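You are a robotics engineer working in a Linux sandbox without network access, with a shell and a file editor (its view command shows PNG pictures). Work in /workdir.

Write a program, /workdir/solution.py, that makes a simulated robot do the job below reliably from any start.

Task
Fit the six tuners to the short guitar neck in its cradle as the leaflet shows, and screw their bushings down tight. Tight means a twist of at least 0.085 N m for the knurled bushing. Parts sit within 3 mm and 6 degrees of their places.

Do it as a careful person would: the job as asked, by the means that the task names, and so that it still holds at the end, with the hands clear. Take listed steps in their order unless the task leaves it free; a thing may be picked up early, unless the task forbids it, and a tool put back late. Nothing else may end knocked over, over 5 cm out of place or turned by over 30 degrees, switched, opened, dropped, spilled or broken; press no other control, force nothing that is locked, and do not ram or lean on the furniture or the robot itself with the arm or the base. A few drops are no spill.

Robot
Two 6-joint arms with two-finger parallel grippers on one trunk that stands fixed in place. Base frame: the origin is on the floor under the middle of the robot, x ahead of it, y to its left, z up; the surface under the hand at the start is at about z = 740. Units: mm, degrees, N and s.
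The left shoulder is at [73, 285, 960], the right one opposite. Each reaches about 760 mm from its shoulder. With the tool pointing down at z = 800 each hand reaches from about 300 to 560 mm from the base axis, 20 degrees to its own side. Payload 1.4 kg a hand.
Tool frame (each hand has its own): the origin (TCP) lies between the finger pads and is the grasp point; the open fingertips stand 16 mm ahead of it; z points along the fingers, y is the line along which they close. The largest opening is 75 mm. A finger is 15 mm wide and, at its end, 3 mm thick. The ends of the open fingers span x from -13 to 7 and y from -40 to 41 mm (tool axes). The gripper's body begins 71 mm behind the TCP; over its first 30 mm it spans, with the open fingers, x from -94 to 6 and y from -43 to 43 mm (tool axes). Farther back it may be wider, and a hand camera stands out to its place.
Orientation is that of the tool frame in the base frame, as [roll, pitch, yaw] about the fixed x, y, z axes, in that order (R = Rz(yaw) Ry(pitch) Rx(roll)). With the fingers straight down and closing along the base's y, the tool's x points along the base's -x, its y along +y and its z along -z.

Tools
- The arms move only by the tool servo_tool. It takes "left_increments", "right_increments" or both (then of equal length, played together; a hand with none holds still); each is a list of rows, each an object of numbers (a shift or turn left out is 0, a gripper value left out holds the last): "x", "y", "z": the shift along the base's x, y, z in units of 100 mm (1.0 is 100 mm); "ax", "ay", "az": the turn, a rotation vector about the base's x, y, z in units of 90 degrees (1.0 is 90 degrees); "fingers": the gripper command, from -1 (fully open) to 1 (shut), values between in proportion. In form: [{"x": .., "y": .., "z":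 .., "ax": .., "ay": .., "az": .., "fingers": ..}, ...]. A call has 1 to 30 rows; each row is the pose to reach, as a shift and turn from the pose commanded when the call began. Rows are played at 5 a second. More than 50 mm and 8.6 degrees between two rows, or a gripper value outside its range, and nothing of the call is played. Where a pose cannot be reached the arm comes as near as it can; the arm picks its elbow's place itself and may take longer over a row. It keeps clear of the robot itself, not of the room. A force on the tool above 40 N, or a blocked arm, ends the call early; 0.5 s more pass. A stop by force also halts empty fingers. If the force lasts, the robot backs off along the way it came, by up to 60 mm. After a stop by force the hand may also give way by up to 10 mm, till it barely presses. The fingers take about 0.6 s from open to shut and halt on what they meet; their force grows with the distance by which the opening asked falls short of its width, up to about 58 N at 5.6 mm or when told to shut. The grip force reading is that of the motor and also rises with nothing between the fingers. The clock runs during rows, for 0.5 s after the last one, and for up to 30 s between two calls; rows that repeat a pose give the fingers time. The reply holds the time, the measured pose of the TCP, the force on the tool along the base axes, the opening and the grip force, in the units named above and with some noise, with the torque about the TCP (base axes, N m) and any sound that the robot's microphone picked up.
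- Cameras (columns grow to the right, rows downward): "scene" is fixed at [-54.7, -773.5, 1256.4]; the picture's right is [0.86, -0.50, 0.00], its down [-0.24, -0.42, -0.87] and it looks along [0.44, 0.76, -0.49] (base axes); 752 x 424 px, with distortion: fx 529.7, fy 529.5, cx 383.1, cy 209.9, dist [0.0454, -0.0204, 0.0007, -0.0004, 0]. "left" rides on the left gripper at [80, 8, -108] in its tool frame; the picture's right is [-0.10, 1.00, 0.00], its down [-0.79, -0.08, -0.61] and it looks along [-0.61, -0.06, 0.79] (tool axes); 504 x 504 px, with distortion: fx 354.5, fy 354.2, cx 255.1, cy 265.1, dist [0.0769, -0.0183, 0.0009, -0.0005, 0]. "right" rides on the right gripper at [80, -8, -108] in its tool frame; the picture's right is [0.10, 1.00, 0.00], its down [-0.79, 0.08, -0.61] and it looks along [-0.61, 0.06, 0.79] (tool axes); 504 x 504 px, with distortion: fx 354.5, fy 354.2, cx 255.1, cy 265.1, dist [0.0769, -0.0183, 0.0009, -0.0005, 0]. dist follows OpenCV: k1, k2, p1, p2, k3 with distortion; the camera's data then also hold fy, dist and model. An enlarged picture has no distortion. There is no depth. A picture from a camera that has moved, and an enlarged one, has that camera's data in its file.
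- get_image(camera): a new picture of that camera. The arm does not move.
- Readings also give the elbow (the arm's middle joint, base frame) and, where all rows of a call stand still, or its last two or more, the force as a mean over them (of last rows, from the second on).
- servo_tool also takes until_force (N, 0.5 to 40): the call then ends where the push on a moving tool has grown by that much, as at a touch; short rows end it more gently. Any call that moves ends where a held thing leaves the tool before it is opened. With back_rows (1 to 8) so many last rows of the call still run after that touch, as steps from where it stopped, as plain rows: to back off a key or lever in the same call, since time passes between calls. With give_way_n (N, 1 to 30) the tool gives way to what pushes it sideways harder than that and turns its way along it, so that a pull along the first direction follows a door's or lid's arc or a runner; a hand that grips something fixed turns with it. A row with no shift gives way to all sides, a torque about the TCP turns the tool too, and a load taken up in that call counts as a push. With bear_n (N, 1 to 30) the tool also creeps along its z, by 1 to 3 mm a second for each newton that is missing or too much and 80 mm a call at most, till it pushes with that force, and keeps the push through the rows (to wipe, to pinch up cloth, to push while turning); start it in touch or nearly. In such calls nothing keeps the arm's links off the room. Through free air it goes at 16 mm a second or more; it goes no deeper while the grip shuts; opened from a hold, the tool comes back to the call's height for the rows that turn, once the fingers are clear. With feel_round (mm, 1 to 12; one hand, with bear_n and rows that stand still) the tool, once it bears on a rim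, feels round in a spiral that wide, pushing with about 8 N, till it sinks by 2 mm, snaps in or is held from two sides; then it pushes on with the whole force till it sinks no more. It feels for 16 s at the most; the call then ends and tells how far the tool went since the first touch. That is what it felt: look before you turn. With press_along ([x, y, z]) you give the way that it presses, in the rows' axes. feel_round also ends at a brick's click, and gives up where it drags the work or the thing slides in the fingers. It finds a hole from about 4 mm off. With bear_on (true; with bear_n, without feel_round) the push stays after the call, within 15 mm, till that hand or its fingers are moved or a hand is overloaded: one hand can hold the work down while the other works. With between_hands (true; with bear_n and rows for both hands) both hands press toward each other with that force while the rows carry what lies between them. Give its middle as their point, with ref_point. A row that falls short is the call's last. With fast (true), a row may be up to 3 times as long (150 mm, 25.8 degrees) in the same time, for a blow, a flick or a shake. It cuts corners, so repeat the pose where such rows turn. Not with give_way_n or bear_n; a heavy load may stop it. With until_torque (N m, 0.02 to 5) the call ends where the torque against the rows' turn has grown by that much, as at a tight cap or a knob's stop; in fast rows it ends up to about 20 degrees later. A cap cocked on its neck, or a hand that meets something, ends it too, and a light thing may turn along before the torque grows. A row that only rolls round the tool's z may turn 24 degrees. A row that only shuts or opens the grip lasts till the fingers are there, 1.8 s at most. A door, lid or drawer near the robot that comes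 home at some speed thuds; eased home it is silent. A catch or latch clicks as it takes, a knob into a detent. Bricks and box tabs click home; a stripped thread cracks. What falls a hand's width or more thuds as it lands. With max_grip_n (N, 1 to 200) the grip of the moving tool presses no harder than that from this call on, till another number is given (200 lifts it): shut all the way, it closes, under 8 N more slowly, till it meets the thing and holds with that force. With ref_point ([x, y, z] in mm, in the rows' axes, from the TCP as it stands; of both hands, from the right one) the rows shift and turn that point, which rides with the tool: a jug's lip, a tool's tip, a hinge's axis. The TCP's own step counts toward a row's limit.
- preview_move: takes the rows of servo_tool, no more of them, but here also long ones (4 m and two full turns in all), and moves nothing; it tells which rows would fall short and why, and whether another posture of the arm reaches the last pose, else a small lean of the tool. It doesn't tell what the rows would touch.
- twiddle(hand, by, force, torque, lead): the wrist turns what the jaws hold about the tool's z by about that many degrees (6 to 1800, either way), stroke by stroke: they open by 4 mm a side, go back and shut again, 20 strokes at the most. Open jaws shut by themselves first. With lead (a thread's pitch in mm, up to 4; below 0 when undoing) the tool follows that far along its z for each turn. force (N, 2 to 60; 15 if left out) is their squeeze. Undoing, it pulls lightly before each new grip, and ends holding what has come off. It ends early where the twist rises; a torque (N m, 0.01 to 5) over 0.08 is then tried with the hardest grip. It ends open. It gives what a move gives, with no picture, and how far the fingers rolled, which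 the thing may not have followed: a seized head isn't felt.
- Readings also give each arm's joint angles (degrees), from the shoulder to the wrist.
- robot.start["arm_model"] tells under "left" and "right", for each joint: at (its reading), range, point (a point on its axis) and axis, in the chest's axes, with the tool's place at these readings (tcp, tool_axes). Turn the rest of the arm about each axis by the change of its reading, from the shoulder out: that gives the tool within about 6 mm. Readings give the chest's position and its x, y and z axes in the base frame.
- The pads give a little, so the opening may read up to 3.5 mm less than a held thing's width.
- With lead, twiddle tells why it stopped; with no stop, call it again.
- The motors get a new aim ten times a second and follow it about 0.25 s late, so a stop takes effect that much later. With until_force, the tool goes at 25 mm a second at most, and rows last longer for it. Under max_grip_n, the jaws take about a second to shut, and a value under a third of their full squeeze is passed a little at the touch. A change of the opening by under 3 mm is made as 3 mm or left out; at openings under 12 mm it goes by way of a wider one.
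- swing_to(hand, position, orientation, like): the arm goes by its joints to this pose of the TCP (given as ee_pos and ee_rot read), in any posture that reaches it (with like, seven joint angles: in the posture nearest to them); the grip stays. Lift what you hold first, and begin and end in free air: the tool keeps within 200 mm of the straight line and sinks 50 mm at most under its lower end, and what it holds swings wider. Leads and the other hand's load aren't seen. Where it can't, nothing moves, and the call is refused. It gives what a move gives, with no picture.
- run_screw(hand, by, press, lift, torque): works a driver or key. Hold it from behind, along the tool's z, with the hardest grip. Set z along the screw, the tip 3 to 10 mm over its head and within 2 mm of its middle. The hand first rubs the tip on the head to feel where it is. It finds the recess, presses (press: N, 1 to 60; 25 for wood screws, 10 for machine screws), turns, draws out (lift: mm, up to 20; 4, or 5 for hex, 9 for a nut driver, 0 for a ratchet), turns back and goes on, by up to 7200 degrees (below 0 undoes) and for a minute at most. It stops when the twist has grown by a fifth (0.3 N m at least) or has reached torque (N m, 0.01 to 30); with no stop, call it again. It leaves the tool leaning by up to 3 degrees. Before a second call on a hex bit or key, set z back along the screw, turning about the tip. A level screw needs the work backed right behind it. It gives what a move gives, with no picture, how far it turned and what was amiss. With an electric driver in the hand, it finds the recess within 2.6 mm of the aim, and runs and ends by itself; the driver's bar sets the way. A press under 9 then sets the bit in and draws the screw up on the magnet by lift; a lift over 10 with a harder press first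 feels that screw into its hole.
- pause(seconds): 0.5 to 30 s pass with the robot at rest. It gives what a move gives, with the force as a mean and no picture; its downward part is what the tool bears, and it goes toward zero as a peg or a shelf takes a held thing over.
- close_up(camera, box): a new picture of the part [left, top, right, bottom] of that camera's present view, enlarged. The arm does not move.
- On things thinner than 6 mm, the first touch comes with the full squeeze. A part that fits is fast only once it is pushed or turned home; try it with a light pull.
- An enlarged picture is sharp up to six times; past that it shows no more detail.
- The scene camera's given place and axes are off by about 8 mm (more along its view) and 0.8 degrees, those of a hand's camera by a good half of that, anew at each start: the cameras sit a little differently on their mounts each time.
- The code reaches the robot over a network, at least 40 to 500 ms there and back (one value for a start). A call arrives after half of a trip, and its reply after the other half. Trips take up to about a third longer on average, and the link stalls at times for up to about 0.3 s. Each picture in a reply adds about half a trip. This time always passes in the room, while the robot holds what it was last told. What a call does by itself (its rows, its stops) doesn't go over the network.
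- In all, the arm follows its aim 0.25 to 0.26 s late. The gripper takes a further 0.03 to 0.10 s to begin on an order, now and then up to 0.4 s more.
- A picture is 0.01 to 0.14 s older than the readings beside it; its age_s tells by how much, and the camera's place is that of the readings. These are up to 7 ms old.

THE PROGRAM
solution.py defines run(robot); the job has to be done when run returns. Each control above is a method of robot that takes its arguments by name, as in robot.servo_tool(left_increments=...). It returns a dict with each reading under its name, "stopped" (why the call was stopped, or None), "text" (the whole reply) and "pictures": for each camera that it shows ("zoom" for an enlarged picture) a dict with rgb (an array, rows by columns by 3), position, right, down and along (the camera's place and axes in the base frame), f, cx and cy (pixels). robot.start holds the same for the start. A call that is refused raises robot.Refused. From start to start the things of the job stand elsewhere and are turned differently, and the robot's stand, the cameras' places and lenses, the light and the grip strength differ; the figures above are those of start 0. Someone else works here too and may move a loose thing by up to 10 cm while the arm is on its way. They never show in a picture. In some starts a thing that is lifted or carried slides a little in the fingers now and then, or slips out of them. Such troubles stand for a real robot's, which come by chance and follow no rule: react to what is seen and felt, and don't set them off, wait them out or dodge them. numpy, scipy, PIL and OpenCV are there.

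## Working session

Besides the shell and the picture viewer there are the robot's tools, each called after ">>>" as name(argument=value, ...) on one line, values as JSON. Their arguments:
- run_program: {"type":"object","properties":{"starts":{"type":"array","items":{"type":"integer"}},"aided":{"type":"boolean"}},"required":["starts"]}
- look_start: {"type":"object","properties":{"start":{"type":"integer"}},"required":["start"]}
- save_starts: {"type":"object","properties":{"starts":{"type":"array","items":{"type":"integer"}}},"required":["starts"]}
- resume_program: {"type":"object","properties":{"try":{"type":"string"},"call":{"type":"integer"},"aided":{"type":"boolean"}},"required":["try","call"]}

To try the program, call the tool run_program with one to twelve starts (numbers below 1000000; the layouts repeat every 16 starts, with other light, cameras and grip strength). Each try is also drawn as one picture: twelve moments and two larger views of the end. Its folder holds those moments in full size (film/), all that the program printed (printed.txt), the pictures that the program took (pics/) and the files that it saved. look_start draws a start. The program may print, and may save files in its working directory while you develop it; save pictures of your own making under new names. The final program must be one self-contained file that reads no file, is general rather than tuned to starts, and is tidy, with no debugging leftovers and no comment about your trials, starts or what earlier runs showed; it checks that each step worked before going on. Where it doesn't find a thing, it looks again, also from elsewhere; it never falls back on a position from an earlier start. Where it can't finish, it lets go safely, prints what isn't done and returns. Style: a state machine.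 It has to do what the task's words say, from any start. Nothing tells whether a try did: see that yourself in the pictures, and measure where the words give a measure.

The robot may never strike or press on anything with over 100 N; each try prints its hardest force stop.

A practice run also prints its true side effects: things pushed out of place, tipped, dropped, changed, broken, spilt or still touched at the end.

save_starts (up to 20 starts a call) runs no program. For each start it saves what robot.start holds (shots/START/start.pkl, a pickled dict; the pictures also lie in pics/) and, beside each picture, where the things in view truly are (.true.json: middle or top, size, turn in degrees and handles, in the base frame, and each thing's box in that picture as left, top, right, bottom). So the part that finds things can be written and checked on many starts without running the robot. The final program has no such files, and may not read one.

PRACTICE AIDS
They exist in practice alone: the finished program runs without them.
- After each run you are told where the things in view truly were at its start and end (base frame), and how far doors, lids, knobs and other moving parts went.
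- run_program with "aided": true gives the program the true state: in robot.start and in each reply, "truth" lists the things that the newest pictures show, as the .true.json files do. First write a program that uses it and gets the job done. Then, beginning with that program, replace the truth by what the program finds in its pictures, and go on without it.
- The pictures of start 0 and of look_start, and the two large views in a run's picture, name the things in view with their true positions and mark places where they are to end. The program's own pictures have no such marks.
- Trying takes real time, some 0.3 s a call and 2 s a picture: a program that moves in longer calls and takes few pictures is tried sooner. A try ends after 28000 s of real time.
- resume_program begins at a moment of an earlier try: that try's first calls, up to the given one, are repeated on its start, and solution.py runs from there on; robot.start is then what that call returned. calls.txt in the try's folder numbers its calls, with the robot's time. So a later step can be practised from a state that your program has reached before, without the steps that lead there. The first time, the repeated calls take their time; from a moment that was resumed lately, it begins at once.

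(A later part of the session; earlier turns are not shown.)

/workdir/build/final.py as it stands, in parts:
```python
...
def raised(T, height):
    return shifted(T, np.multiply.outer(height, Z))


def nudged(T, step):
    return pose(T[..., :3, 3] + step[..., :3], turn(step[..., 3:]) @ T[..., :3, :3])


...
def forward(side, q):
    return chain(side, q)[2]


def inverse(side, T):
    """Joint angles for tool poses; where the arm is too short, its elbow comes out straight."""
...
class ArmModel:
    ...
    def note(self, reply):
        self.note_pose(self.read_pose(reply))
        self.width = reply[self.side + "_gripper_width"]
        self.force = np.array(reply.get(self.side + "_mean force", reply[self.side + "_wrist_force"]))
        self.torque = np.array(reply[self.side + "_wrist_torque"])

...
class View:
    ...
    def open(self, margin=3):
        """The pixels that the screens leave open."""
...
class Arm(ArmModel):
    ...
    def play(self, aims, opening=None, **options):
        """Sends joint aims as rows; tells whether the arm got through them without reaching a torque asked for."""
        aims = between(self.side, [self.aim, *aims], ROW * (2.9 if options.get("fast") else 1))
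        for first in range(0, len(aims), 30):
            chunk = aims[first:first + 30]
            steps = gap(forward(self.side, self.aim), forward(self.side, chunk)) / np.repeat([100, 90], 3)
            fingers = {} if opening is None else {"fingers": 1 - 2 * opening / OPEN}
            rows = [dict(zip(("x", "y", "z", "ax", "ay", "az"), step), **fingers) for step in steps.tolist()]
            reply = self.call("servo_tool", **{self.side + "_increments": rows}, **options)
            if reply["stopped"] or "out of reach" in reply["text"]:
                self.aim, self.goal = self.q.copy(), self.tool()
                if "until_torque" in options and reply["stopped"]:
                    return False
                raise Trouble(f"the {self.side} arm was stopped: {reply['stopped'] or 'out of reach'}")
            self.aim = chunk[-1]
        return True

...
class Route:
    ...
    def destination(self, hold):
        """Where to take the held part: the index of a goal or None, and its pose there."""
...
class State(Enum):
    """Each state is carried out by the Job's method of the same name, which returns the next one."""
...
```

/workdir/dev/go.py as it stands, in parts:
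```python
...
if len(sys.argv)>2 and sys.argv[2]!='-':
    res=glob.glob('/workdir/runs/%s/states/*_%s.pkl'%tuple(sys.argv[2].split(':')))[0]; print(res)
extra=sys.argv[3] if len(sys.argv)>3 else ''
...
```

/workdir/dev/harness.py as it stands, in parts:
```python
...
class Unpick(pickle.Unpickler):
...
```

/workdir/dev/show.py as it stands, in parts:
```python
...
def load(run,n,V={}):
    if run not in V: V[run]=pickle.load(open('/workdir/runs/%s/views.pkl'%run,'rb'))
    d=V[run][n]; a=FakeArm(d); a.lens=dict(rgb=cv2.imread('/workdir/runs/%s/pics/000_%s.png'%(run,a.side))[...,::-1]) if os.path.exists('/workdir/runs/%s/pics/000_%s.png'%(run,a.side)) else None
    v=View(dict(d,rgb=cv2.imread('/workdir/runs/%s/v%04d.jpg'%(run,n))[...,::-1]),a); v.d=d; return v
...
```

View /workdir/runs/045_start0/film.png

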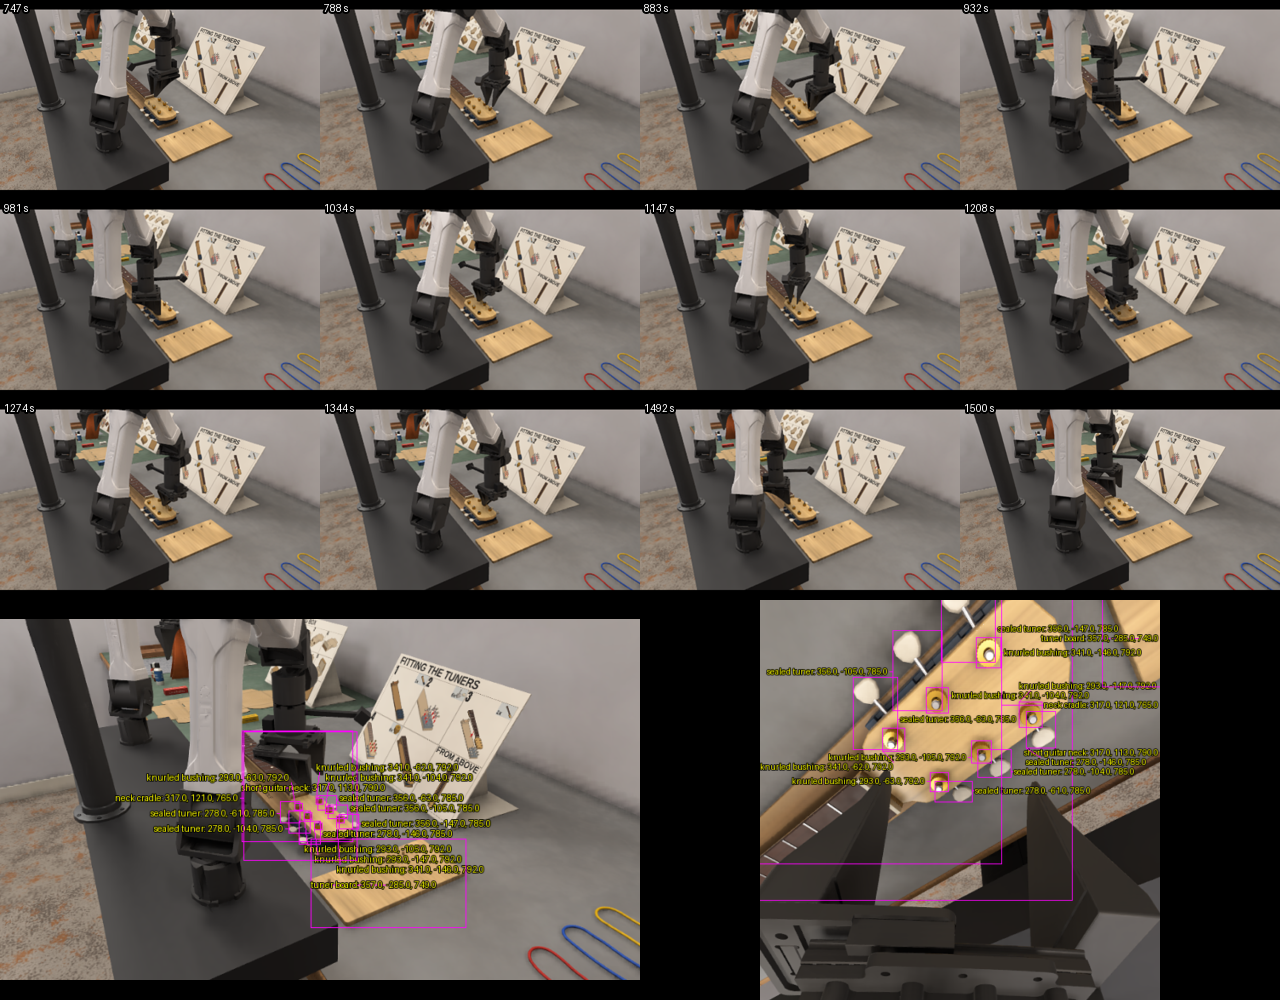

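>>> run_program(starts=[1,2,3,4,5,6,7,13], aided=true)

```text
start 1: the program ran to its end; ended at 581 s after 312 calls; force stops 0; side effects: tn tuner5 is still touched; picture: runs/046_start1/film.png
truly, at the start (base frame, mm): short guitar neck middle [478.0, 216.0, 753.0], turned -91.0 degrees; sealed tuner middle [272.0, -192.0, 769.0], turned 171.0 degrees; sealed tuner middle [189.0, 12.0, 760.0], turned 29.0 degrees; sealed tuner middle [337.0, -210.0, 769.0], turned 180.0 degrees; sealed tuner middle [398.0, -228.0, 769.0], turned 106.0 degrees; sealed tuner middle [287.0, -312.0, 760.0], turned 85.0 degrees; sealed tuner middle [499.0, -135.0, 760.0], turned 16.0 degrees; knurled bushing middle [204.0, -252.0, 746.0], turned -144.0 degrees; knurled bushing middle [465.0, -302.0, 746.0], turned 110.0 degrees; knurled bushing middle [340.0, -163.0, 755.0], turned -79.0 degrees; knurled bushing middle [423.0, -161.0, 755.0], turned -30.0 degrees; knurled bushing middle [393.0, -74.0, 746.0], turned 38.0 degrees; knurled bushing middle [521.0, -220.0, 746.0], turned 137.0 degrees; red plug middle [419.0, -550.0, 746.0], turned 90.0 degrees; neck cradle middle [317.0, 220.0, 765.0], turned -90.0 degrees; red patch lead middle [439.0, -467.0, 743.0]
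truly, at the end (base frame, mm): short guitar neck middle [478.0, 216.0, 753.0], turned -91.0 degrees; sealed tuner middle [278.0, 37.0, 785.0], turned 90.0 degrees; sealed tuner middle [189.0, 12.0, 760.0], turned 29.0 degrees; sealed tuner middle [356.0, -47.0, 785.0], turned -91.0 degrees; sealed tuner middle [278.0, -47.0, 785.0], turned 90.0 degrees; sealed tuner middle [278.0, -5.0, 785.0], turned 90.0 degrees; sealed tuner middle [356.0, -4.0, 805.0], turned -90.0 degrees; knurled bushing middle [204.0, -252.0, 746.0], turned -144.0 degrees; knurled bushing middle [465.0, -302.0, 746.0], turned 110.0 degrees; knurled bushing middle [340.0, -163.0, 755.0], turned -79.0 degrees; knurled bushing middle [423.0, -161.0, 755.0], turned -30.0 degrees; knurled bushing middle [393.0, -74.0, 746.0], turned 38.0 degrees; knurled bushing middle [521.0, -220.0, 746.0], turned 137.0 degrees; tuner board middle [357.0, -185.0, 749.0], turned -90.0 degrees; neck cradle middle [317.0, 220.0, 765.0], turned -90.0 degrees; tuner leaflet middle [683.0, 40.0, 873.0], turned -104.0 degrees
Trouble in SEAT_TUNER: the cradle or the neck is not where it was
Trouble in SEAT_TUNER: the cradle or the neck is not where it was
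Trouble in SEAT_TUNER: the cradle or the neck is not where it was
Trouble in SEAT_TUNER: the cradle or the neck is not where it was
Trouble in SEAT_TUNER: the cradle or the neck is not where it was
Trouble in SEAT_TUNER: the cradle or the neck is not where it was
[312 t=580 real=1054 pics=140]

start 2: the program ran to its end; ended at 847 s after 533 calls; force stops 0; side effects: tn bush5 is still touched; picture: runs/046_start2/film.png
truly, at the start (base frame, mm): short guitar neck middle [571.0, 246.0, 753.0], turned -90.0 degrees; sealed tuner middle [328.0, 1.0, 760.0], turned -58.0 degrees; sealed tuner middle [499.0, 8.0, 760.0], turned 18.0 degrees; sealed tuner middle [430.0, -171.0, 769.0], turned -51.0 degrees; sealed tuner middle [477.0, -160.0, 769.0], turned -180.0 degrees; sealed tuner middle [434.0, -239.0, 760.0], turned 115.0 degrees; sealed tuner middle [628.0, -175.0, 760.0], turned 150.0 degrees; knurled bushing middle [480.0, -290.0, 746.0], turned 42.0 degrees; knurled bushing middle [531.0, -143.0, 755.0], turned 155.0 degrees; knurled bushing middle [447.0, -100.0, 755.0], turned -135.0 degrees; knurled bushing middle [483.0, -77.0, 755.0], turned -129.0 degrees; knurled bushing middle [526.0, -80.0, 755.0], turned 157.0 degrees; knurled bushing middle [620.0, -96.0, 746.0], turned -178.0 degrees; neck cradle middle [417.0, 270.0, 765.0], turned -90.0 degrees; red plug middle [519.0, -500.0, 746.0], turned 90.0 degrees; red patch lead middle [539.0, -416.0, 743.0]
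truly, at the end (base frame, mm): short guitar neck middle [417.0, 262.0, 790.0], turned -90.0 degrees; sealed tuner middle [378.0, 88.0, 785.0], turned 90.0 degrees; sealed tuner middle [456.0, 45.0, 785.0], turned -90.0 degrees; sealed tuner middle [456.0, 3.0, 785.0], turned -90.0 degrees; sealed tuner middle [378.0, 45.0, 785.0], turned 90.0 degrees; sealed tuner middle [378.0, 3.0, 785.0], turned 91.0 degrees; sealed tuner middle [456.0, 87.0, 785.0], turned -90.0 degrees; knurled bushing middle [323.0, -249.0, 747.0], turned 19.0 degrees; knurled bushing middle [393.0, 45.0, 798.0], turned -161.0 degrees; knurled bushing middle [441.0, 3.0, 798.0], turned -179.0 degrees; knurled bushing middle [393.0, 3.0, 798.0], turned -56.0 degrees; knurled bushing middle [441.0, 45.0, 798.0], turned 170.0 degrees; knurled bushing middle [390.0, 88.0, 823.0], turned -30.0 degrees; neck cradle middle [417.0, 270.0, 765.0], turned -90.0 degrees; tuner board middle [457.0, -135.0, 749.0], turned -90.0 degrees; tuner leaflet middle [769.0, 153.0, 873.0], turned -99.0 degrees
Trouble in SEAT_TUNER: the cradle or the neck is not where it was
Trouble in SEAT_TUNER: the cradle or the neck is not where it was
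Trouble in SEAT_TUNER: the cradle or the neck is not where it was
Trouble in FETCH: the jaws closed on 0 mm instead of 13
Trouble in CARRY: the right arm was stopped: out of reach
Trouble in SET_BUSHING: the cradle or the neck is not where it was
[533 t=847 real=1607 pics=220]

start 3: the program ran to its end; ended at 723 s after 329 calls; force stops 0; side effects: tn neck is still touched; picture: runs/046_start3/film.png
truly, at the start (base frame, mm): short guitar neck middle [459.0, 227.0, 753.0], turned -91.0 degrees; sealed tuner middle [196.0, -18.0, 760.0], turned 94.0 degrees; sealed tuner middle [355.0, -365.0, 760.0], turned 50.0 degrees; sealed tuner middle [337.0, -210.0, 769.0], turned 180.0 degrees; sealed tuner middle [377.0, -210.0, 769.0], turned 180.0 degrees; sealed tuner middle [239.0, -285.0, 760.0], turned -14.0 degrees; sealed tuner middle [518.0, -203.0, 760.0], turned 48.0 degrees; knurled bushing middle [183.0, -213.0, 746.0], turned -38.0 degrees; knurled bushing middle [588.0, -266.0, 746.0], turned 62.0 degrees; knurled bushing middle [353.0, -103.0, 746.0], turned 69.0 degrees; knurled bushing middle [388.0, -73.0, 746.0], turned -33.0 degrees; knurled bushing middle [391.0, -112.0, 746.0], turned 27.0 degrees; knurled bushing middle [524.0, -108.0, 746.0], turned -66.0 degrees; tuner board middle [357.0, -185.0, 749.0], turned -90.0 degrees; neck cradle middle [317.0, 220.0, 765.0], turned -90.0 degrees; red patch lead middle [439.0, -467.0, 743.0]
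truly, at the end (base frame, mm): short guitar neck middle [315.0, 220.0, 830.0], turned -89.0 degrees; sealed tuner middle [278.0, -5.0, 785.0], turned 90.0 degrees; sealed tuner middle [278.0, -47.0, 785.0], turned 90.0 degrees; sealed tuner middle [356.0, -47.0, 785.0], turned -90.0 degrees; sealed tuner middle [356.0, -5.0, 785.0], turned -90.0 degrees; sealed tuner middle [356.0, 37.0, 785.0], turned -90.0 degrees; sealed tuner middle [278.0, 37.0, 785.0], turned 90.0 degrees; knurled bushing middle [183.0, -213.0, 746.0], turned -38.0 degrees; knurled bushing middle [588.0, -266.0, 746.0], turned 62.0 degrees; knurled bushing middle [353.0, -103.0, 746.0], turned 69.0 degrees; knurled bushing middle [388.0, -73.0, 746.0], turned -33.0 degrees; knurled bushing middle [391.0, -112.0, 746.0], turned 27.0 degrees; knurled bushing middle [524.0, -108.0, 746.0], turned -66.0 degrees; neck cradle middle [317.0, 220.0, 765.0], turned -90.0 degrees; tuner board middle [357.0, -185.0, 749.0], turned -90.0 degrees; tuner leaflet middle [700.0, 76.0, 873.0], turned -88.0 degrees
Trouble in SURVEY: the right arm was stopped: out of reach
Trouble in SURVEY: the right arm was stopped: out of reach
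Trouble in CARRY: the right arm was stopped: out of reach
le "/workdir/build/final.py", line 1913, in lay_neck
    error = miss(height, 0.6 if count else 1)
  File "/workdir/build/final.py", line 1904, in miss
    if not scene.track_neck(view):
           ~~~~~~~~~~~~~~~~^^^^^^
  File "/workdir/build/final.py", line 1275, in track_neck
    tips = pose(rotation=turn(grid((8, 10), (2, 5), (X, Y))))
                              ~~~~^^^^^^^^^^^^^^^^^^^^^^^^^
  File "/workdir/build/final.py", line 115, in grid
    return np.transpose(combinations(*[np.arange(-n, n + 1) * step for n in counts])) @ np.array(axes)
                                       ~~~~~~~~~~~~~~~~~~~~~^~~~~~
ValueError: operands could not be broadcast together with shapes (9,) (2,) 

[329 t=722 real=1219 pics=147]

start 4: the program ran to its end; ended at 542 s after 284 calls; force stops 0; side effects: none; picture: runs/046_start4/film.png
truly, at the start (base frame, mm): short guitar neck middle [473.0, 210.0, 753.0], turned -95.0 degrees; sealed tuner middle [298.0, -286.0, 749.0], turned 47.0 degrees; sealed tuner middle [199.0, -193.0, 760.0], turned -3.0 degrees; sealed tuner middle [337.0, -210.0, 769.0], turned -180.0 degrees; sealed tuner middle [377.0, -210.0, 769.0], turned -180.0 degrees; sealed tuner middle [348.0, -293.0, 760.0], turned 38.0 degrees; sealed tuner middle [442.0, -146.0, 769.0], turned 128.0 degrees; knurled bushing middle [241.0, 76.0, 746.0], turned 135.0 degrees; knurled bushing middle [603.0, -213.0, 746.0], turned 156.0 degrees; knurled bushing middle [337.0, -149.0, 755.0], turned 90.0 degrees; knurled bushing middle [368.0, -110.0, 746.0], turned 100.0 degrees; knurled bushing middle [368.0, -152.0, 755.0], turned -157.0 degrees; knurled bushing middle [532.0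, -130.0, 746.0], turned 79.0 degrees; red plug middle [419.0, -550.0, 746.0], turned 90.0 degrees; red patch lead middle [439.0, -466.0, 743.0]; neck cradle middle [317.0, 220.0, 765.0], turned -90.0 degrees
truly, at the end (base frame, mm): short guitar neck middle [473.0, 210.0, 753.0], turned -95.0 degrees; sealed tuner middle [298.0, -286.0, 749.0], turned 47.0 degrees; sealed tuner middle [199.0, -193.0, 760.0], turned -3.0 degrees; sealed tuner middle [278.0, -5.0, 785.0], turned 90.0 degrees; sealed tuner middle [356.0, -5.0, 785.0], turned -90.0 degrees; sealed tuner middle [278.0, -47.0, 785.0], turned 90.0 degrees; sealed tuner middle [277.0, 37.0, 785.0], turned 90.0 degrees; knurled bushing middle [241.0, 76.0, 746.0], turned 135.0 degrees; knurled bushing middle [603.0, -213.0, 746.0], turned 156.0 degrees; knurled bushing middle [337.0, -149.0, 755.0], turned 90.0 degrees; knurled bushing middle [368.0, -110.0, 746.0], turned 100.0 degrees; knurled bushing middle [366.0, -150.0, 755.0], turned -180.0 degrees; knurled bushing middle [532.0, -130.0, 746.0], turned 79.0 degrees; tuner board middle [357.0, -185.0, 749.0], turned -90.0 degrees; red patch lead middle [439.0, -466.0, 743.0]; neck cradle middle [317.0, 220.0, 765.0], turned -90.0 degrees
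Trouble in FETCH: the right arm was stopped: stopped in row 5 (right hand): the held thing left the tool; the commanded pose is now the measured one
Trouble in FETCH: the right arm was stopped: out of reach
Trouble in RECOVER: the right arm was stopped: out of reach
Trouble in INSPECT: there is no clear way for the right arm
Trouble in INSPECT: there is no clear way for the right arm
Trouble in INSPECT: there is no clear way for the right arm
[284 t=542 real=1038 pics=129]

start 5: the program ran to its end; ended at 871 s after 423 calls; force stops 0; side effects: none; picture: runs/046_start5/film.png
truly, at the start (base frame, mm): short guitar neck middle [569.0, 258.0, 753.0], turned -84.0 degrees; sealed tuner middle [393.0, -269.0, 760.0], turned -50.0 degrees; sealed tuner middle [300.0, 1.0, 760.0], turned 115.0 degrees; sealed tuner middle [437.0, -160.0, 769.0], turned -180.0 degrees; sealed tuner middle [477.0, -160.0, 769.0], turned -180.0 degrees; sealed tuner middle [376.0, -171.0, 769.0], turned -81.0 degrees; sealed tuner middle [602.0, -109.0, 762.0], turned -141.0 degrees; knurled bushing middle [315.0, 229.0, 746.0], turned 96.0 degrees; knurled bushing middle [708.0, -85.0, 746.0], turned 16.0 degrees; knurled bushing middle [465.0, -50.0, 746.0], turned -29.0 degrees; knurled bushing middle [428.0, -106.0, 755.0], turned -134.0 degrees; knurled bushing middle [504.0, -96.0, 755.0], turned 169.0 degrees; knurled bushing middle [614.0, -162.0, 746.0], turned -65.0 degrees; neck cradle middle [417.0, 270.0, 765.0], turned -90.0 degrees; red plug middle [519.0, -500.0, 746.0], turned 90.0 degrees; red patch lead middle [539.0, -417.0, 743.0]
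truly, at the end (base frame, mm): short guitar neck middle [569.0, 258.0, 753.0], turned -84.0 degrees; sealed tuner middle [378.0, 87.0, 785.0], turned 90.0 degrees; sealed tuner middle [378.0, 45.0, 785.0], turned 90.0 degrees; sealed tuner middle [456.0, 2.0, 785.0], turned -90.0 degrees; sealed tuner middle [378.0, 3.0, 785.0], turned 90.0 degrees; sealed tuner middle [456.0, 87.0, 785.0], turned -90.0 degrees; sealed tuner middle [602.0, -109.0, 762.0], turned -141.0 degrees; knurled bushing middle [315.0, 229.0, 746.0], turned 96.0 degrees; knurled bushing middle [708.0, -85.0, 746.0], turned 16.0 degrees; knurled bushing middle [465.0, -50.0, 746.0], turned -29.0 degrees; knurled bushing middle [428.0, -106.0, 755.0], turned -134.0 degrees; knurled bushing middle [504.0, -96.0, 755.0], turned 169.0 degrees; knurled bushing middle [614.0, -162.0, 746.0], turned -65.0 degrees; tuner board middle [457.0, -135.0, 749.0], turned -90.0 degrees; neck cradle middle [417.0, 270.0, 765.0], turned -90.0 degrees; red plug middle [519.0, -500.0, 746.0], turned 90.0 degrees
Trouble in SEAT_TUNER: the cradle or the neck is not where it was
Trouble in SEAT_TUNER: the cradle or the neck is not where it was
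Trouble in SEAT_TUNER: the cradle or the neck is not where it was
Trouble in SEAT_TUNER: the cradle or the neck is not where it was
Trouble in SEAT_TUNER: the cradle or the neck is not where it was
Trouble in SEAT_TUNER: the cradle or the neck is not where it was
[423 t=871 real=1573 pics=196]

start 6: the program did not end by itself; ended at 570 s after 265 calls; force stops 0; side effects: none; picture: runs/046_start6/film.png
truly, at the start (base frame, mm): short guitar neck middle [529.0, 351.0, 753.0], turned -89.0 degrees; sealed tuner middle [380.0, -188.0, 760.0], turned 0.0 degrees; sealed tuner middle [501.0, -220.0, 760.0], turned -54.0 degrees; sealed tuner middle [437.0, -110.0, 769.0], turned -180.0 degrees; sealed tuner middle [477.0, -110.0, 769.0], turned -180.0 degrees; sealed tuner middle [292.0, -34.0, 760.0], turned 164.0 degrees; sealed tuner middle [579.0, -97.0, 769.0], turned -4.0 degrees; knurled bushing middle [314.0, 131.0, 746.0], turned 90.0 degrees; knurled bushing middle [623.0, 30.0, 746.0], turned -147.0 degrees; knurled bushing middle [525.0, 14.0, 746.0], turned 43.0 degrees; knurled bushing middle [477.0, -49.0, 755.0], turned 90.0 degrees; knurled bushing middle [517.0, -49.0, 755.0], turned 90.0 degrees; knurled bushing middle [607.0, -25.0, 746.0], turned -175.0 degrees; neck cradle middle [417.0, 320.0, 765.0], turned -90.0 degrees; red plug middle [519.0, -450.0, 746.0], turned 90.0 degrees; red patch lead middle [539.0, -366.0, 743.0]
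truly, at the end (base frame, mm): short guitar neck middle [529.0, 351.0, 753.0], turned -89.0 degrees; sealed tuner middle [378.0, 53.0, 785.0], turned 90.0 degrees; sealed tuner middle [456.0, 53.0, 785.0], turned -90.0 degrees; sealed tuner middle [378.0, 95.0, 785.0], turned 90.0 degrees; sealed tuner middle [378.0, 137.0, 785.0], turned 91.0 degrees; sealed tuner middle [456.0, 137.0, 785.0], turned -90.0 degrees; sealed tuner middle [579.0, -97.0, 769.0], turned -4.0 degrees; knurled bushing middle [314.0, 131.0, 746.0], turned 90.0 degrees; knurled bushing middle [623.0, 30.0, 746.0], turned -147.0 degrees; knurled bushing middle [525.0, 14.0, 746.0], turned 43.0 degrees; knurled bushing middle [477.0, -49.0, 755.0], turned 90.0 degrees; knurled bushing middle [517.0, -49.0, 755.0], turned 90.0 degrees; knurled bushing middle [607.0, -25.0, 746.0], turned -175.0 degrees; tuner board middle [457.0, -85.0, 749.0], turned -90.0 degrees; blue patch lead middle [621.0, -366.0, 743.0]; red patch lead middle [539.0, -366.0, 743.0]

start 7: the program ran to its end; ended at 912 s after 546 calls; force stops 0; side effects: none; picture: runs/046_start7/film.png
truly, at the start (base frame, mm): short guitar neck middle [472.0, 176.0, 753.0], turned -92.0 degrees; sealed tuner middle [454.0, -398.0, 760.0], turned -105.0 degrees; sealed tuner middle [227.0, -181.0, 764.0], turned -40.0 degrees; sealed tuner middle [316.0, -268.0, 769.0], turned 39.0 degrees; sealed tuner middle [377.0, -260.0, 769.0], turned 180.0 degrees; sealed tuner middle [395.0, -355.0, 760.0], turned 180.0 degrees; sealed tuner middle [471.0, -258.0, 769.0], turned 93.0 degrees; knurled bushing middle [580.0, -339.0, 746.0], turned -162.0 degrees; knurled bushing middle [197.0, -245.0, 746.0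], turned -14.0 degrees; knurled bushing middle [337.0, -199.0, 755.0], turned 90.0 degrees; knurled bushing middle [377.0, -199.0, 755.0], turned 90.0 degrees; knurled bushing middle [410.0, -240.0, 755.0], turned -99.0 degrees; knurled bushing middle [506.0, -212.0, 746.0], turned -178.0 degrees; neck cradle middle [317.0, 170.0, 765.0], turned -90.0 degrees; tuner board middle [357.0, -235.0, 749.0], turned -90.0 degrees; red patch lead middle [439.0, -517.0, 743.0]
truly, at the end (base frame, mm): short guitar neck middle [316.0, 162.0, 790.0], turned -90.0 degrees; sealed tuner middle [356.0, -97.0, 785.0], turned -90.0 degrees; sealed tuner middle [278.0, -12.0, 785.0], turned 89.0 degrees; sealed tuner middle [278.0, -96.0, 786.0], turned 86.0 degrees; sealed tuner middle [356.0, -54.0, 785.0], turned -90.0 degrees; sealed tuner middle [356.0, -13.0, 785.0], turned -90.0 degrees; sealed tuner middle [278.0, -55.0, 785.0], turned 90.0 degrees; knurled bushing middle [341.0, -54.0, 798.0], turned -118.0 degrees; knurled bushing middle [293.0, -13.0, 798.0], turned -29.0 degrees; knurled bushing middle [293.0, -55.0, 798.0], turned -167.0 degrees; knurled bushing middle [293.0, -97.0, 792.0], turned 41.0 degrees; knurled bushing middle [341.0, -13.0, 798.0], turned -130.0 degrees; knurled bushing middle [340.0, -97.0, 797.0], turned -123.0 degrees; tuner board middle [358.0, -234.0, 749.0], turned -90.0 degrees; neck cradle middle [317.0, 170.0, 765.0], turned -90.0 degrees; carton middle [447.0, 660.0, 749.0], turned 0.0 degrees
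[546 t=912 real=1748 pics=202]

start 13: the program ran to its end; ended at 470 s after 249 calls; force stops 0; side effects: none; picture: runs/046_start13/film.png
truly, at the start (base frame, mm): short guitar neck middle [566.0, 180.0, 753.0], turned -97.0 degrees; sealed tuner middle [367.0, -169.0, 769.0], turned 37.0 degrees; sealed tuner middle [708.0, -308.0, 760.0], turned 125.0 degrees; sealed tuner middle [437.0, -260.0, 769.0], turned 180.0 degrees; sealed tuner middle [498.0, -284.0, 769.0], turned 72.0 degrees; sealed tuner middle [328.0, -80.0, 760.0], turned 35.0 degrees; sealed tuner middle [631.0, -204.0, 760.0], turned -63.0 degrees; knurled bushing middle [759.0, -302.0, 746.0], turned -97.0 degrees; knurled bushing middle [293.0, -283.0, 746.0], turned -34.0 degrees; knurled bushing middle [492.0, -236.0, 755.0], turned -32.0 degrees; knurled bushing middle [456.0, -154.0, 746.0], turned -42.0 degrees; knurled bushing middle [517.0, -144.0, 746.0], turned -85.0 degrees; knurled bushing middle [606.0, -253.0, 746.0], turned -61.0 degrees; neck cradle middle [417.0, 170.0, 765.0], turned -90.0 degrees; red plug middle [519.0, -600.0, 746.0], turned 90.0 degrees; red patch lead middle [539.0, -517.0, 743.0]
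truly, at the end (base frame, mm): short guitar neck middle [566.0, 180.0, 753.0], turned -97.0 degrees; sealed tuner middle [378.0, -13.0, 785.0], turned 90.0 degrees; sealed tuner middle [708.0, -308.0, 760.0], turned 125.0 degrees; sealed tuner middle [378.0, -97.0, 785.0], turned 90.0 degrees; sealed tuner middle [378.0, -54.0, 785.0], turned 90.0 degrees; sealed tuner middle [456.0, -97.0, 785.0], turned -90.0 degrees; sealed tuner middle [456.0, -13.0, 785.0], turned -91.0 degrees; knurled bushing middle [759.0, -302.0, 746.0], turned -97.0 degrees; knurled bushing middle [293.0, -283.0, 746.0], turned -34.0 degrees; knurled bushing middle [492.0, -236.0, 755.0], turned -32.0 degrees; knurled bushing middle [456.0, -154.0, 746.0], turned -42.0 degrees; knurled bushing middle [517.0, -144.0, 746.0], turned -85.0 degrees; knurled bushing middle [606.0, -253.0, 746.0], turned -61.0 degrees; yellow patch lead middle [703.0, -516.0, 743.0]; blue patch lead middle [621.0, -516.0, 743.0]; tuner board middle [457.0, -235.0, 749.0], turned -90.0 degrees
truly, parts that move: shipping box right front ear turns from 90 (shut) to 0 (open) degrees: -0 at the start, -0 to -0 on the way, -0 at the end
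~~~~~~~~~~^^^^^^^^^^^^
  File "/workdir/dev/harness.py", line 16, in g
    r=f(*a,**k)
  File "/workdir/build/final.py", line 1206, in take_stock
    for pixel in spots(self.onto(view, self.cradle, self.neck) if keen else self.onto(view), 1.3 if keen else 1.5):
                 ~~~~~^^^^^^^^^^^^^^^^^^^^^^^^^^^^^^^^^^^^^^^^^^^^^^^^^^^^^^^^^^^^^^^^^^^^^^^^^^^^^^^^^^^^^^^^^^^^
  File "/workdir/build/final.py", line 1036, in spots
    image = cv2.resize(view.image, None, fx=1 / scale, fy=1 / scale, interpolation=cv2.INTER_AREA)
cv2.error: OpenCV(4.12.0) /io/opencv/modules/core/src/alloc.cpp:73: error: (-4:Insufficient memory) Failed to allocate 172161231408 bytes in function 'OutOfMemoryError'


[249 t=470 real=917 pics=115]
```

```bash
cd /workdir; awk 'NR%6==0' tmp/mem.txt | head -30; pkill -f "seq 1 400" ; for s in 1 2 3 4 5 6 7 13; do echo "--- $s"; grep "END\|large\|== SURVEY\|== FETCH" runs/046_start$s/log.txt | head -4 | cut -c1-190; tail -2 runs/046_start$s/log.txt | cut -c1-150; done
```

```text
22:39:19 960 3023 2.28 17
22:41:19 1087 2897 4.33 17
22:43:20 1267 2717 5.39 17
22:45:20 1098 2885 5.13 17
22:47:21 1161 2823 7.14 17
22:49:22 1141 2843 2.77 17
22:51:22 1283 2701 2.41 17
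22:53:23 1198 2786 3.19 17
22:55:24 1197 2787 3.53 15
22:57:24 782 3202 1.67 10
22:59:24 751 3233 0.74 8
23:01:25 685 3298 0.62 7
23:03:25 673 3311 0.49 7
23:05:25 447 3537 0.18 4
23:07:25 435 3549 0.05 3
23:09:26 408 3576 0.82 1
--- 1
== SURVEY [65 t=136 real=233 pics=31]
  large ['[476.4  -0.8 752. ] t1.7 b-1', '[ 358.1 -185.5  749. ] t0.0 b0', '[592.8  65.  740. ] t0.0 b-14']
== FETCH [106 t=252 real=516 pics=59]
== FETCH [133 t=300 real=601 pics=70]
== RECOVER [312 t=580 real=1054 pics=140]
END [312 t=580 real=1054 pics=140]
--- 2
== SURVEY [61 t=115 real=193 pics=31]
  large ['[570.3  30.7 752.4] t0.5 b-0', '[ 455.6 -132.6  748.9] t0.0 b-0', '[674.5 170.4 740. ] t0.0 b-9']
== FETCH [94 t=191 real=370 pics=54]
== FETCH [118 t=222 real=434 pics=62]
== RECOVER [533 t=847 real=1607 pics=220]
END [533 t=847 real=1607 pics=220]
--- 3
== SURVEY [62 t=142 real=248 pics=31]
== SURVEY [71 t=168 real=284 pics=34]
== SURVEY [80 t=191 real=319 pics=37]
  large ['[456.9  10.4 752.9] t0.0 b-1', '[ 359.1 -185.6  748.7] t0.0 b0', '[606.3  72.2 740. ] t0.0 b2']

END [329 t=722 real=1219 pics=147]
--- 4
== SURVEY [64 t=125 real=230 pics=31]
  large ['[454.3  -4.8 754. ] t0.8 b-5', '[ 358.6 -183.8  748.9] t0.0 b-0', '[613.7 113.  740. ] t0.0 b-10']
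== FETCH [116 t=264 real=556 pics=65]
== FETCH [148 t=304 real=625 pics=77]
== RECOVER [284 t=542 real=1038 pics=129]
END [284 t=542 real=1038 pics=129]
--- 5
== SURVEY [61 t=128 real=197 pics=31]
  large ['[592.9  43.  753.2] t0.0 b6', '[ 455.9 -134.5  749. ] t0.0 b-0', '[693.6 176.8 740. ] t0.0 b-7']
== FETCH [119 t=297 real=580 pics=68]
== FETCH [144 t=333 real=641 pics=77]
== RECOVER [423 t=871 real=1573 pics=196]
END [423 t=871 real=1573 pics=196]
--- 6
== SURVEY [60 t=118 real=191 pics=31]
  large ['[535.7 134.4 757. ] t1.9 b2', '[459.4 -83.4 749. ] t0.0 b0', '[661.9 206.4 740. ] t0.0 b-0']
== FETCH [109 t=248 real=496 pics=62]
== FETCH [135 t=299 real=585 pics=72]
  check_tuner True [-0.3  0.1 -0.4 -0.   0.4  0.7] | tune[378, 137, 785] y91 t0
== FETCH [262 t=553 real=1024 pics=121]
--- 7
== SURVEY [62 t=121 real=229 pics=31]
  large ['[466.3 -40.5 755. ] t1.5 b-2', '[ 359.3 -233.4  749. ] t0.0 b0', '[596.5   0.8 740. ] t0.0 b-11']
== FETCH [97 t=200 real=420 pics=54]
== FETCH [132 t=259 real=548 pics=69]
== SCREW [546 t=912 real=1748 pics=202]
END [546 t=912 real=1748 pics=202]
--- 13
== SURVEY [61 t=120 real=192 pics=31]
  large ['[542.1 -35.2 751.1] t0.6 b-7', '[ 456.8 -234.3  749. ] t0.0 b0', '[691.1  -5.4 740.1] t0.0 b-3']
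== FETCH [109 t=227 real=525 pics=66]
== FETCH [134 t=288 real=604 pics=75]

END [249 t=470 real=917 pics=115]
```

```bash
cd /workdir; for s in 1 2 5; do echo "--- $s"; grep -B7 -m1 "PRINT" runs/046_start$s/log.txt | cut -c1-200; done; for s in 1 2 3 4 5 6 7 13; do echo -n "$s: "; grep "local v" runs/046_start$s/log.txt | grep -o " C0\.[0-9]*" | sed 's/ C//' | sort -n | awk '{a[NR]=$1}END{print NR,a[1],a[int(NR*.1)+1],a[int(NR/2)],a[NR]}'; done
```

```text
--- 1
  destination 1 [341.3  -4.9 768.6] t0.0 b0 q [42. 47. 82. 52. -1. 42.]
== SEAT_TUNER [246 t=470 real=879 pics=110]
  hold v110 T0.69 w16.8 offset [ 0.5 -0.2 22.2] change [ 0.  -0.1  0.   0.2 -0.2 -0.1] at [339.1  -3.2 800.6] t0.4 b0 | tune[352, -3, 823] y-90 t1
    local v110 T0.69 C0.46 [ 1.5 -0.2  0.   0.   0.  -0.1]
  hold v111 T0.69 w16.8 offset [ 0.5 -0.2 22.2] change [ 0.1  0.   0.  -0.1  0.   0.1] at [342.8  -6.3 781. ] t0.1 b-0 | tune[356, -7, 803] y-91 t0
    local v111 T0.69 C0.36 [ 0.9  0.6  0.2 -0.   0.  -0.1]
  hold v112 T0.71 w16.8 offset [ 0.6 -0.3 22.2] change [ 0.  -0.1 -0.   0.2 -0.  -0.1] at [342.7  -3.5 775.5] t0.2 b0 | tune[357, -5, 798] y-91 t0
PRINT Trouble in SEAT_TUNER: the cradle or the neck is not where it was
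--- 2
  track TUNER True v119 T0.88 [289.7  65.4 738.8] t0.1 b-0 moved [-0.2 -0.7  0.2  0.   0.2 -0.2]
  took w16.8 [286 t=501 real=955 pics=120]
== CARRY [286 t=501 real=955 pics=120]
  hold v120 T0.71 w16.8 offset [ 4.4  0.2 21.8] change [-0.4 -0.2  0.2 -1.   0.1 -0.6] at [288.8  64.9 806. ] t1.1 b1 | tune[304, 64, 827] y-89 t1
  destination 0 [440.6  45.5 768.6] t0.0 b-0 q [-30.  57.  63.  58.   0. -32.]
== SEAT_TUNER [288 t=506 real=961 pics=121]
  hold v121 T0.76 w16.8 offset [ 4.3  0.1 21.7] change [-0.  -0.1 -0.   0.3 -0.1  0.1] at [439.1  46.6 801. ] t0.3 b-0 | tune[453, 46, 822] y-90 t0
PRINT Trouble in SEAT_TUNER: the cradle or the neck is not where it was
--- 5
  destination 1 [442.6  45.1 768.6] t0.0 b0 q [45. 57. 61. 46. 11. 43.]
== SEAT_TUNER [210 t=445 real=833 pics=100]
  hold v100 T0.83 w16.7 offset [ 3.   0.1 20.8] change [ 0.1 -0.   0.   0.  -0.   0.3] at [441.7  45.9 802.9] t0.1 b-0 | tune[456, 45, 825] y-91 t0
    local v100 T0.83 C0.49 [-0.9  1.1 -0.1  0.   0.1  0. ]
  hold v101 T0.67 w16.7 offset [ 3.   0.1 20.8] change [-0.   0.  -0.  -0.1  0.1 -0. ] at [441.8  45.  783.2] t0.2 b-0 | tune[455, 44, 805] y-90 t0
    local v101 T0.67 C0.39 [-0.4  1.   0.2 -0.   0.1 -0.2]
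  hold v102 T0.70 w16.7 offset [ 3.   0.1 20.8] change [ 0.  -0.1  0.   0.1  0.1 -0.1] at [442.5  45.4 775.5] t0.2 b-0 | tune[456, 45, 798] y-90 t0
PRINT Trouble in SEAT_TUNER: the cradle or the neck is not where it was
1: 29 0.35 0.36 0.51 0.66
2: 34 0.36 0.44 0.54 0.70
3: 31 0.43 0.46 0.55 0.67
4: 21 0.45 0.48 0.55 0.67
5: 38 0.35 0.37 0.50 0.71
6: 20 0.41 0.50 0.60 0.73
7: 34 0.42 0.44 0.57 0.72
13: 23 0.46 0.51 0.59 0.76
```

```bash
cd /workdir; python3 dev/show.py 046_start1 111,112 both; cp tmp/a.png tmp/b.png; python3 dev/show.py 046_start2 121 both; python3 -c "
import cv2,numpy as np
a=cv2.imread('tmp/b.png')[504:];b=cv2.imread('tmp/a.png');cv2.imwrite('tmp/a.png',np.vstack([a,b]))"
```

```text
111 [('TUNER', np.float64(0.69), array([342.8,  -6.3, 781. ]), 0), ('CRADLE', np.float64(0.36), array([318.3,  -4.3, 770.8]), 0)]
112 [('TUNER', np.float64(0.71), array([342.7,  -3.5, 775.5]), 0), ('CRADLE', np.float64(0.31), array([316.7,  -3.8, 770.8]), 0)]
121 [('TUNER', np.float64(0.76), array([439.1,  46.6, 801. ]), 0), ('CRADLE', np.float64(0.34), array([418.1,  45.4, 771.3]), 0)]
```

View /workdir/tmp/a.png

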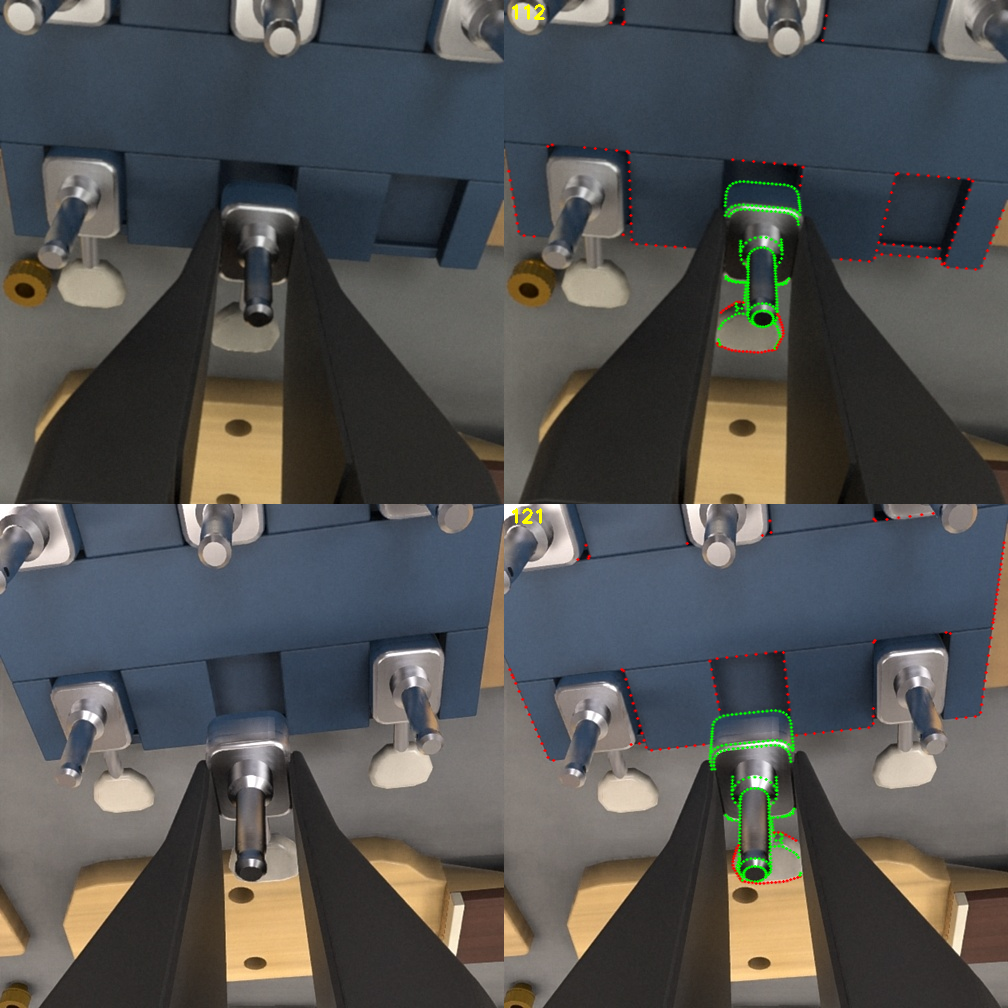

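```bash
cd /workdir; for s in 2 3 4; do echo "--- $s"; grep -B4 -A1 "out of reach.*\|held thing left" runs/046_start$s/log.txt | grep -v "^PRINT\|^--\|examine" | cut -c1-330; done
```

```text
--- 2
  took w12.5 [502 t=814 real=1509 pics=207]
== CARRY [502 t=814 real=1509 pics=207]
  hold v207 B0.89 w12.5 offset [-4.1  1.8 20.7] change [ 1.3  0.9  0.5  0.4 -3.4  0.5] at [613.9 -99.  802.9] t4.5 b1 | bush[614, -100, 808] y-178 t6
  destination 34 [393.6  85.1 797.1] t0.0 b150 q [ 34.  58.  66.  57. -31. 109.]
   [504] right hand out of reach, approached as far as the arm can: row 18 (row 18: joint 4 at its end (1 is at the shoulder); short by 8.0 mm and 6.0 degrees)
== RECOVER [504 t=819 real=1521 pics=208]
--- 3
== CALIBRATE [0 t=0 real=0 pics=0]
== SURVEY [62 t=142 real=248 pics=31]
   [70] right hand out of reach, approached as far as the arm can: row 11 (row 11: joint 4 at its end (1 is at the shoulder); short by 25.0 mm and 9.0 degrees)
== RECOVER [70 t=167 real=283 pics=34]
== SURVEY [71 t=168 real=284 pics=34]
   [79] right hand out of reach, approached as far as the arm can: row 5 (row 5: joint 4 at its end (1 is at the shoulder); short by 34.0 mm and 9.0 degrees)
== RECOVER [79 t=189 real=318 pics=37]
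  took w4.5 [274 t=619 real=1065 pics=126]
== CARRY [274 t=619 real=1065 pics=126]
  hold v126 T0.79 w4.5 offset [-5.9  0.1 39.2] change [-0.9  0.   1.6  0.1  0.2  1. ] at [214.3 -14.  803.7] t0.4 b-177 | tune[198, -16, 826] y93 t0
  destination None [ 403.  -331.5  740. ] t0.0 b-150 q [  5.  39. 101.  45.   7. -59.]
   [276] right hand out of reach, approached as far as the arm can: row 5 (row 5: joint 4 at its end (1 is at the shoulder); short by 4.0 mm and 0.0 degrees)
== RECOVER [276 t=622 real=1071 pics=127]
--- 4
  stock v85 right parts 12 dropped []
  sight True v87 T0.88 [ 338.5 -195.4  746.8] t0.8 b-90 moved [-0.3  1.4  3.2] | tune[337, -210, 769] y-180 t0
  take cost 0.0 right w 17 [ 338.2 -197.2  768. ] t179.2 b90 q [ 11.  27. 126.  33.   0. 102.]
  track TUNER True v88 T0.87 [ 338.3 -194.9  747.1] t0.6 b-90 moved [-0.2  0.4  0.4  0.4  0.1  0. ]
   [185] servo_tool stopped=stopped in row 5 (right hand): the held thing left the tool; the commanded pose is now the measured one | 
== RECOVER [185 t=354 real=713 pics=89]
    local v128 C0.54 [ 0.7  0.8 -0.6 -0.   0.1 -0.1]
  track TUNER True v128 C0.54 T0.89 [293.3  38.  763.5] t0.6 b180 moved [-0.8 -0.2 -0.6  0.1  0.4  0. ]
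  check_tuner True [-0.8 -0.2 -0.6  0.1  0.4  0. ] | tune[277, 37, 785] y90 t0
== FETCH [275 t=524 real=1008 pics=129]
   [277] right hand out of reach, approached as far as the arm can: row 6 (row 6: joint 4 at its end (1 is at the shoulder); short by 20.0 mm and 8.0 degrees)
== RECOVER [277 t=532 real=1023 pics=129]
   [279] right hand out of reach, approached as far as the arm can: row 1 (row 1: joint 4 at its end (1 is at the shoulder); short by 9.0 mm and 0.0 degrees)
== RECOVER [279 t=534 real=1025 pics=129]
```

```bash
cd /workdir/dev; python3 - <<'E'
from harness import *
import harness
s=pickle.load(open('/workdir/shots/3/start.pkl','rb'))
print([ (j['range']) for j in s['arm_model']['right']['joints']] if 'joints' in s['arm_model']['right'] else s['arm_model']['right'])
E
cat > off.py <<'E'
"""offline: load a saved state with a kinematic stand-in for the robot"""
from harness import *
import harness
class Halt(Exception): pass
class Fake:
    Refused=Halt
    def __init__(s): s.job=None; s.n=0; s.rows=[]
    def servo_tool(s,**k):
        out=dict(stopped=None,text='',pictures={})
        for a in s.job.arms:
            T=forward(a.side,a.aim); w=a.width
            if a.side+'_increments' in k:
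                R=k[a.side+'_increments']; st=np.array([[r[c] for c in('x','y','z','ax','ay','az')] for r in R])*np.repeat([100,90],3)
                Ts=nudged(T,st); q=inverse(a.side,Ts); s.rows.append(q); T=Ts[-1]
                if 'fingers' in R[-1]: w=37.5*(1-R[-1]['fingers'])
            out.update({a.side+'_ee_pos':T[:3,3],a.side+'_ee_rot':Rotation.from_matrix(T[:3,:3]).as_euler('xyz',degrees=True),a.side+'_gripper_width':w,a.side+'_wrist_force':np.zeros(3),a.side+'_wrist_torque':np.zeros(3)})
        return out
    def close_up(s,**k): raise Halt
def state(run,call):
    harness.SPY=Fake(); f=glob.glob('/workdir/runs/%s/states/*_%s.pkl'%(run,call))[0]
    job,name=Unpick(open(f,'rb')).load(); harness.SPY.job=job; return job,name
def step(job,name):
    try: return getattr(job,State[name].value)()
    except Halt: pass
E
python3 - <<'E'
from off import *
for run,call in (('046_start3',274),('046_start4',275)):
    j,n=state(run,call); print(n,j.right.q)
    if n=='CARRY':
        goal,T=j.route.destination(j.hold); j.go(j.hold.arm,raised(T,HOVER)@inv(j.hold.offset))
    else: step(j,n)
    for r in j.robot.rows: print(r.round(1))
E
```

```text
{'at': [16.76, 14.24, 0.0, 92.24, 73.15, 89.64, 16.2], 'range': [[-148.0, 173.0], [-88.0, 118.0], [0.0, 0.0], [2.0, 175.0], [-88.0, 88.0], [2.0, 178.0], [-118.0, 118.0]], 'point': [[60.0, -300.0, -40.9], [79.1, -294.2, 0.0], [79.1, -294.2, 0.0], [141.3, -275.5, 255.9], [382.6, -202.8, 243.9], [420.9, -191.3, 170.2], [383.2, -202.4, 134.6]], 'axis': [[0.0, 0.0, 1.0], [-0.2884, 0.9575, 0.0], [0.0, 0.0, 0.0], [-0.2884, 0.9575, 0.0], [-0.2884, 0.9575, 0.0], [-0.9575, -0.2884, -0.0064], [0.0044, 0.0078, -1.0]], 'slides': [False, False, False, False, False, False, False], 'tcp': [339.8, -201.8, 3.4], 'tool_axes': [[-0.9999, -0.0097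, -0.0044], [-0.0098, 0.9999, 0.0078], [0.0044, 0.0078, -1.0]]}
CARRY [56.06 35.71 91.14 63.29 -5.3  18.85]
[[56.  33.5 88.1 68.4 -5.3 18.8]
 [56.  32.  84.8 73.2 -5.3 18.8]
 [56.  30.9 80.9 78.2 -5.3 18.7]
 [56.  30.4 76.4 83.3 -5.3 18.6]
 [55.9 30.3 71.  88.8 -5.3 18.6]]
[[ 48.6  31.1  74.9  83.7  -2.9   7.2]
 [ 41.4  31.3  78.3  79.6  -1.2  -3.5]
 [ 34.2  31.4  81.7  75.5   0.6 -14.3]
 [ 26.9  31.6  85.1  71.4   2.4 -25.1]
 [ 19.6  31.8  88.6  67.3   4.2 -36. ]
 [ 12.2  31.9  92.1  63.1   6.  -47.1]
 [  4.7  32.1  95.6  58.8   7.9 -58.3]
 [  4.7  32.1  95.6  58.8   7.9 -58.3]
 [  4.7  32.1  95.6  58.8   7.9 -58.3]
 [  4.7  33.9  97.6  55.    7.9 -58.3]
 [  4.7  33.9  97.6  55.    7.9 -58.3]
 [  4.7  33.9  97.6  55.    7.9 -58.3]]
FETCH [48.21 46.22 73.91 65.88 -1.58 48.89]
[[48.2 44.6 71.3 70.1 -1.6 48.9]]
[[ 46.9  43.7  75.9  73.5   0.9  37.7]
 [ 45.8  42.9  80.   77.    2.8  27.4]
 [ 44.7  42.1  84.1  80.3   4.6  17.3]
 [ 43.6  41.3  88.1  83.7   6.3   7.4]
 [ 42.6  40.5  92.   86.9   8.1  -2.4]
 [ 41.5  39.7  95.8  90.1   9.8 -12. ]
 [ 41.5  39.7  95.8  90.1   9.8 -12. ]
 [ 41.5  39.7  95.8  90.1   9.8 -12. ]
 [ 41.7  40.3  99.4  85.5   9.5 -11.7]
 [ 42.   41.3 102.7  81.6   9.3 -11.3]
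 [ 42.2  42.1 105.7  77.8   9.  -10.9]
 [ 42.2  42.1 105.7  77.8   9.  -10.9]
 [ 42.2  42.1 105.7  77.8   9.  -10.9]]
```

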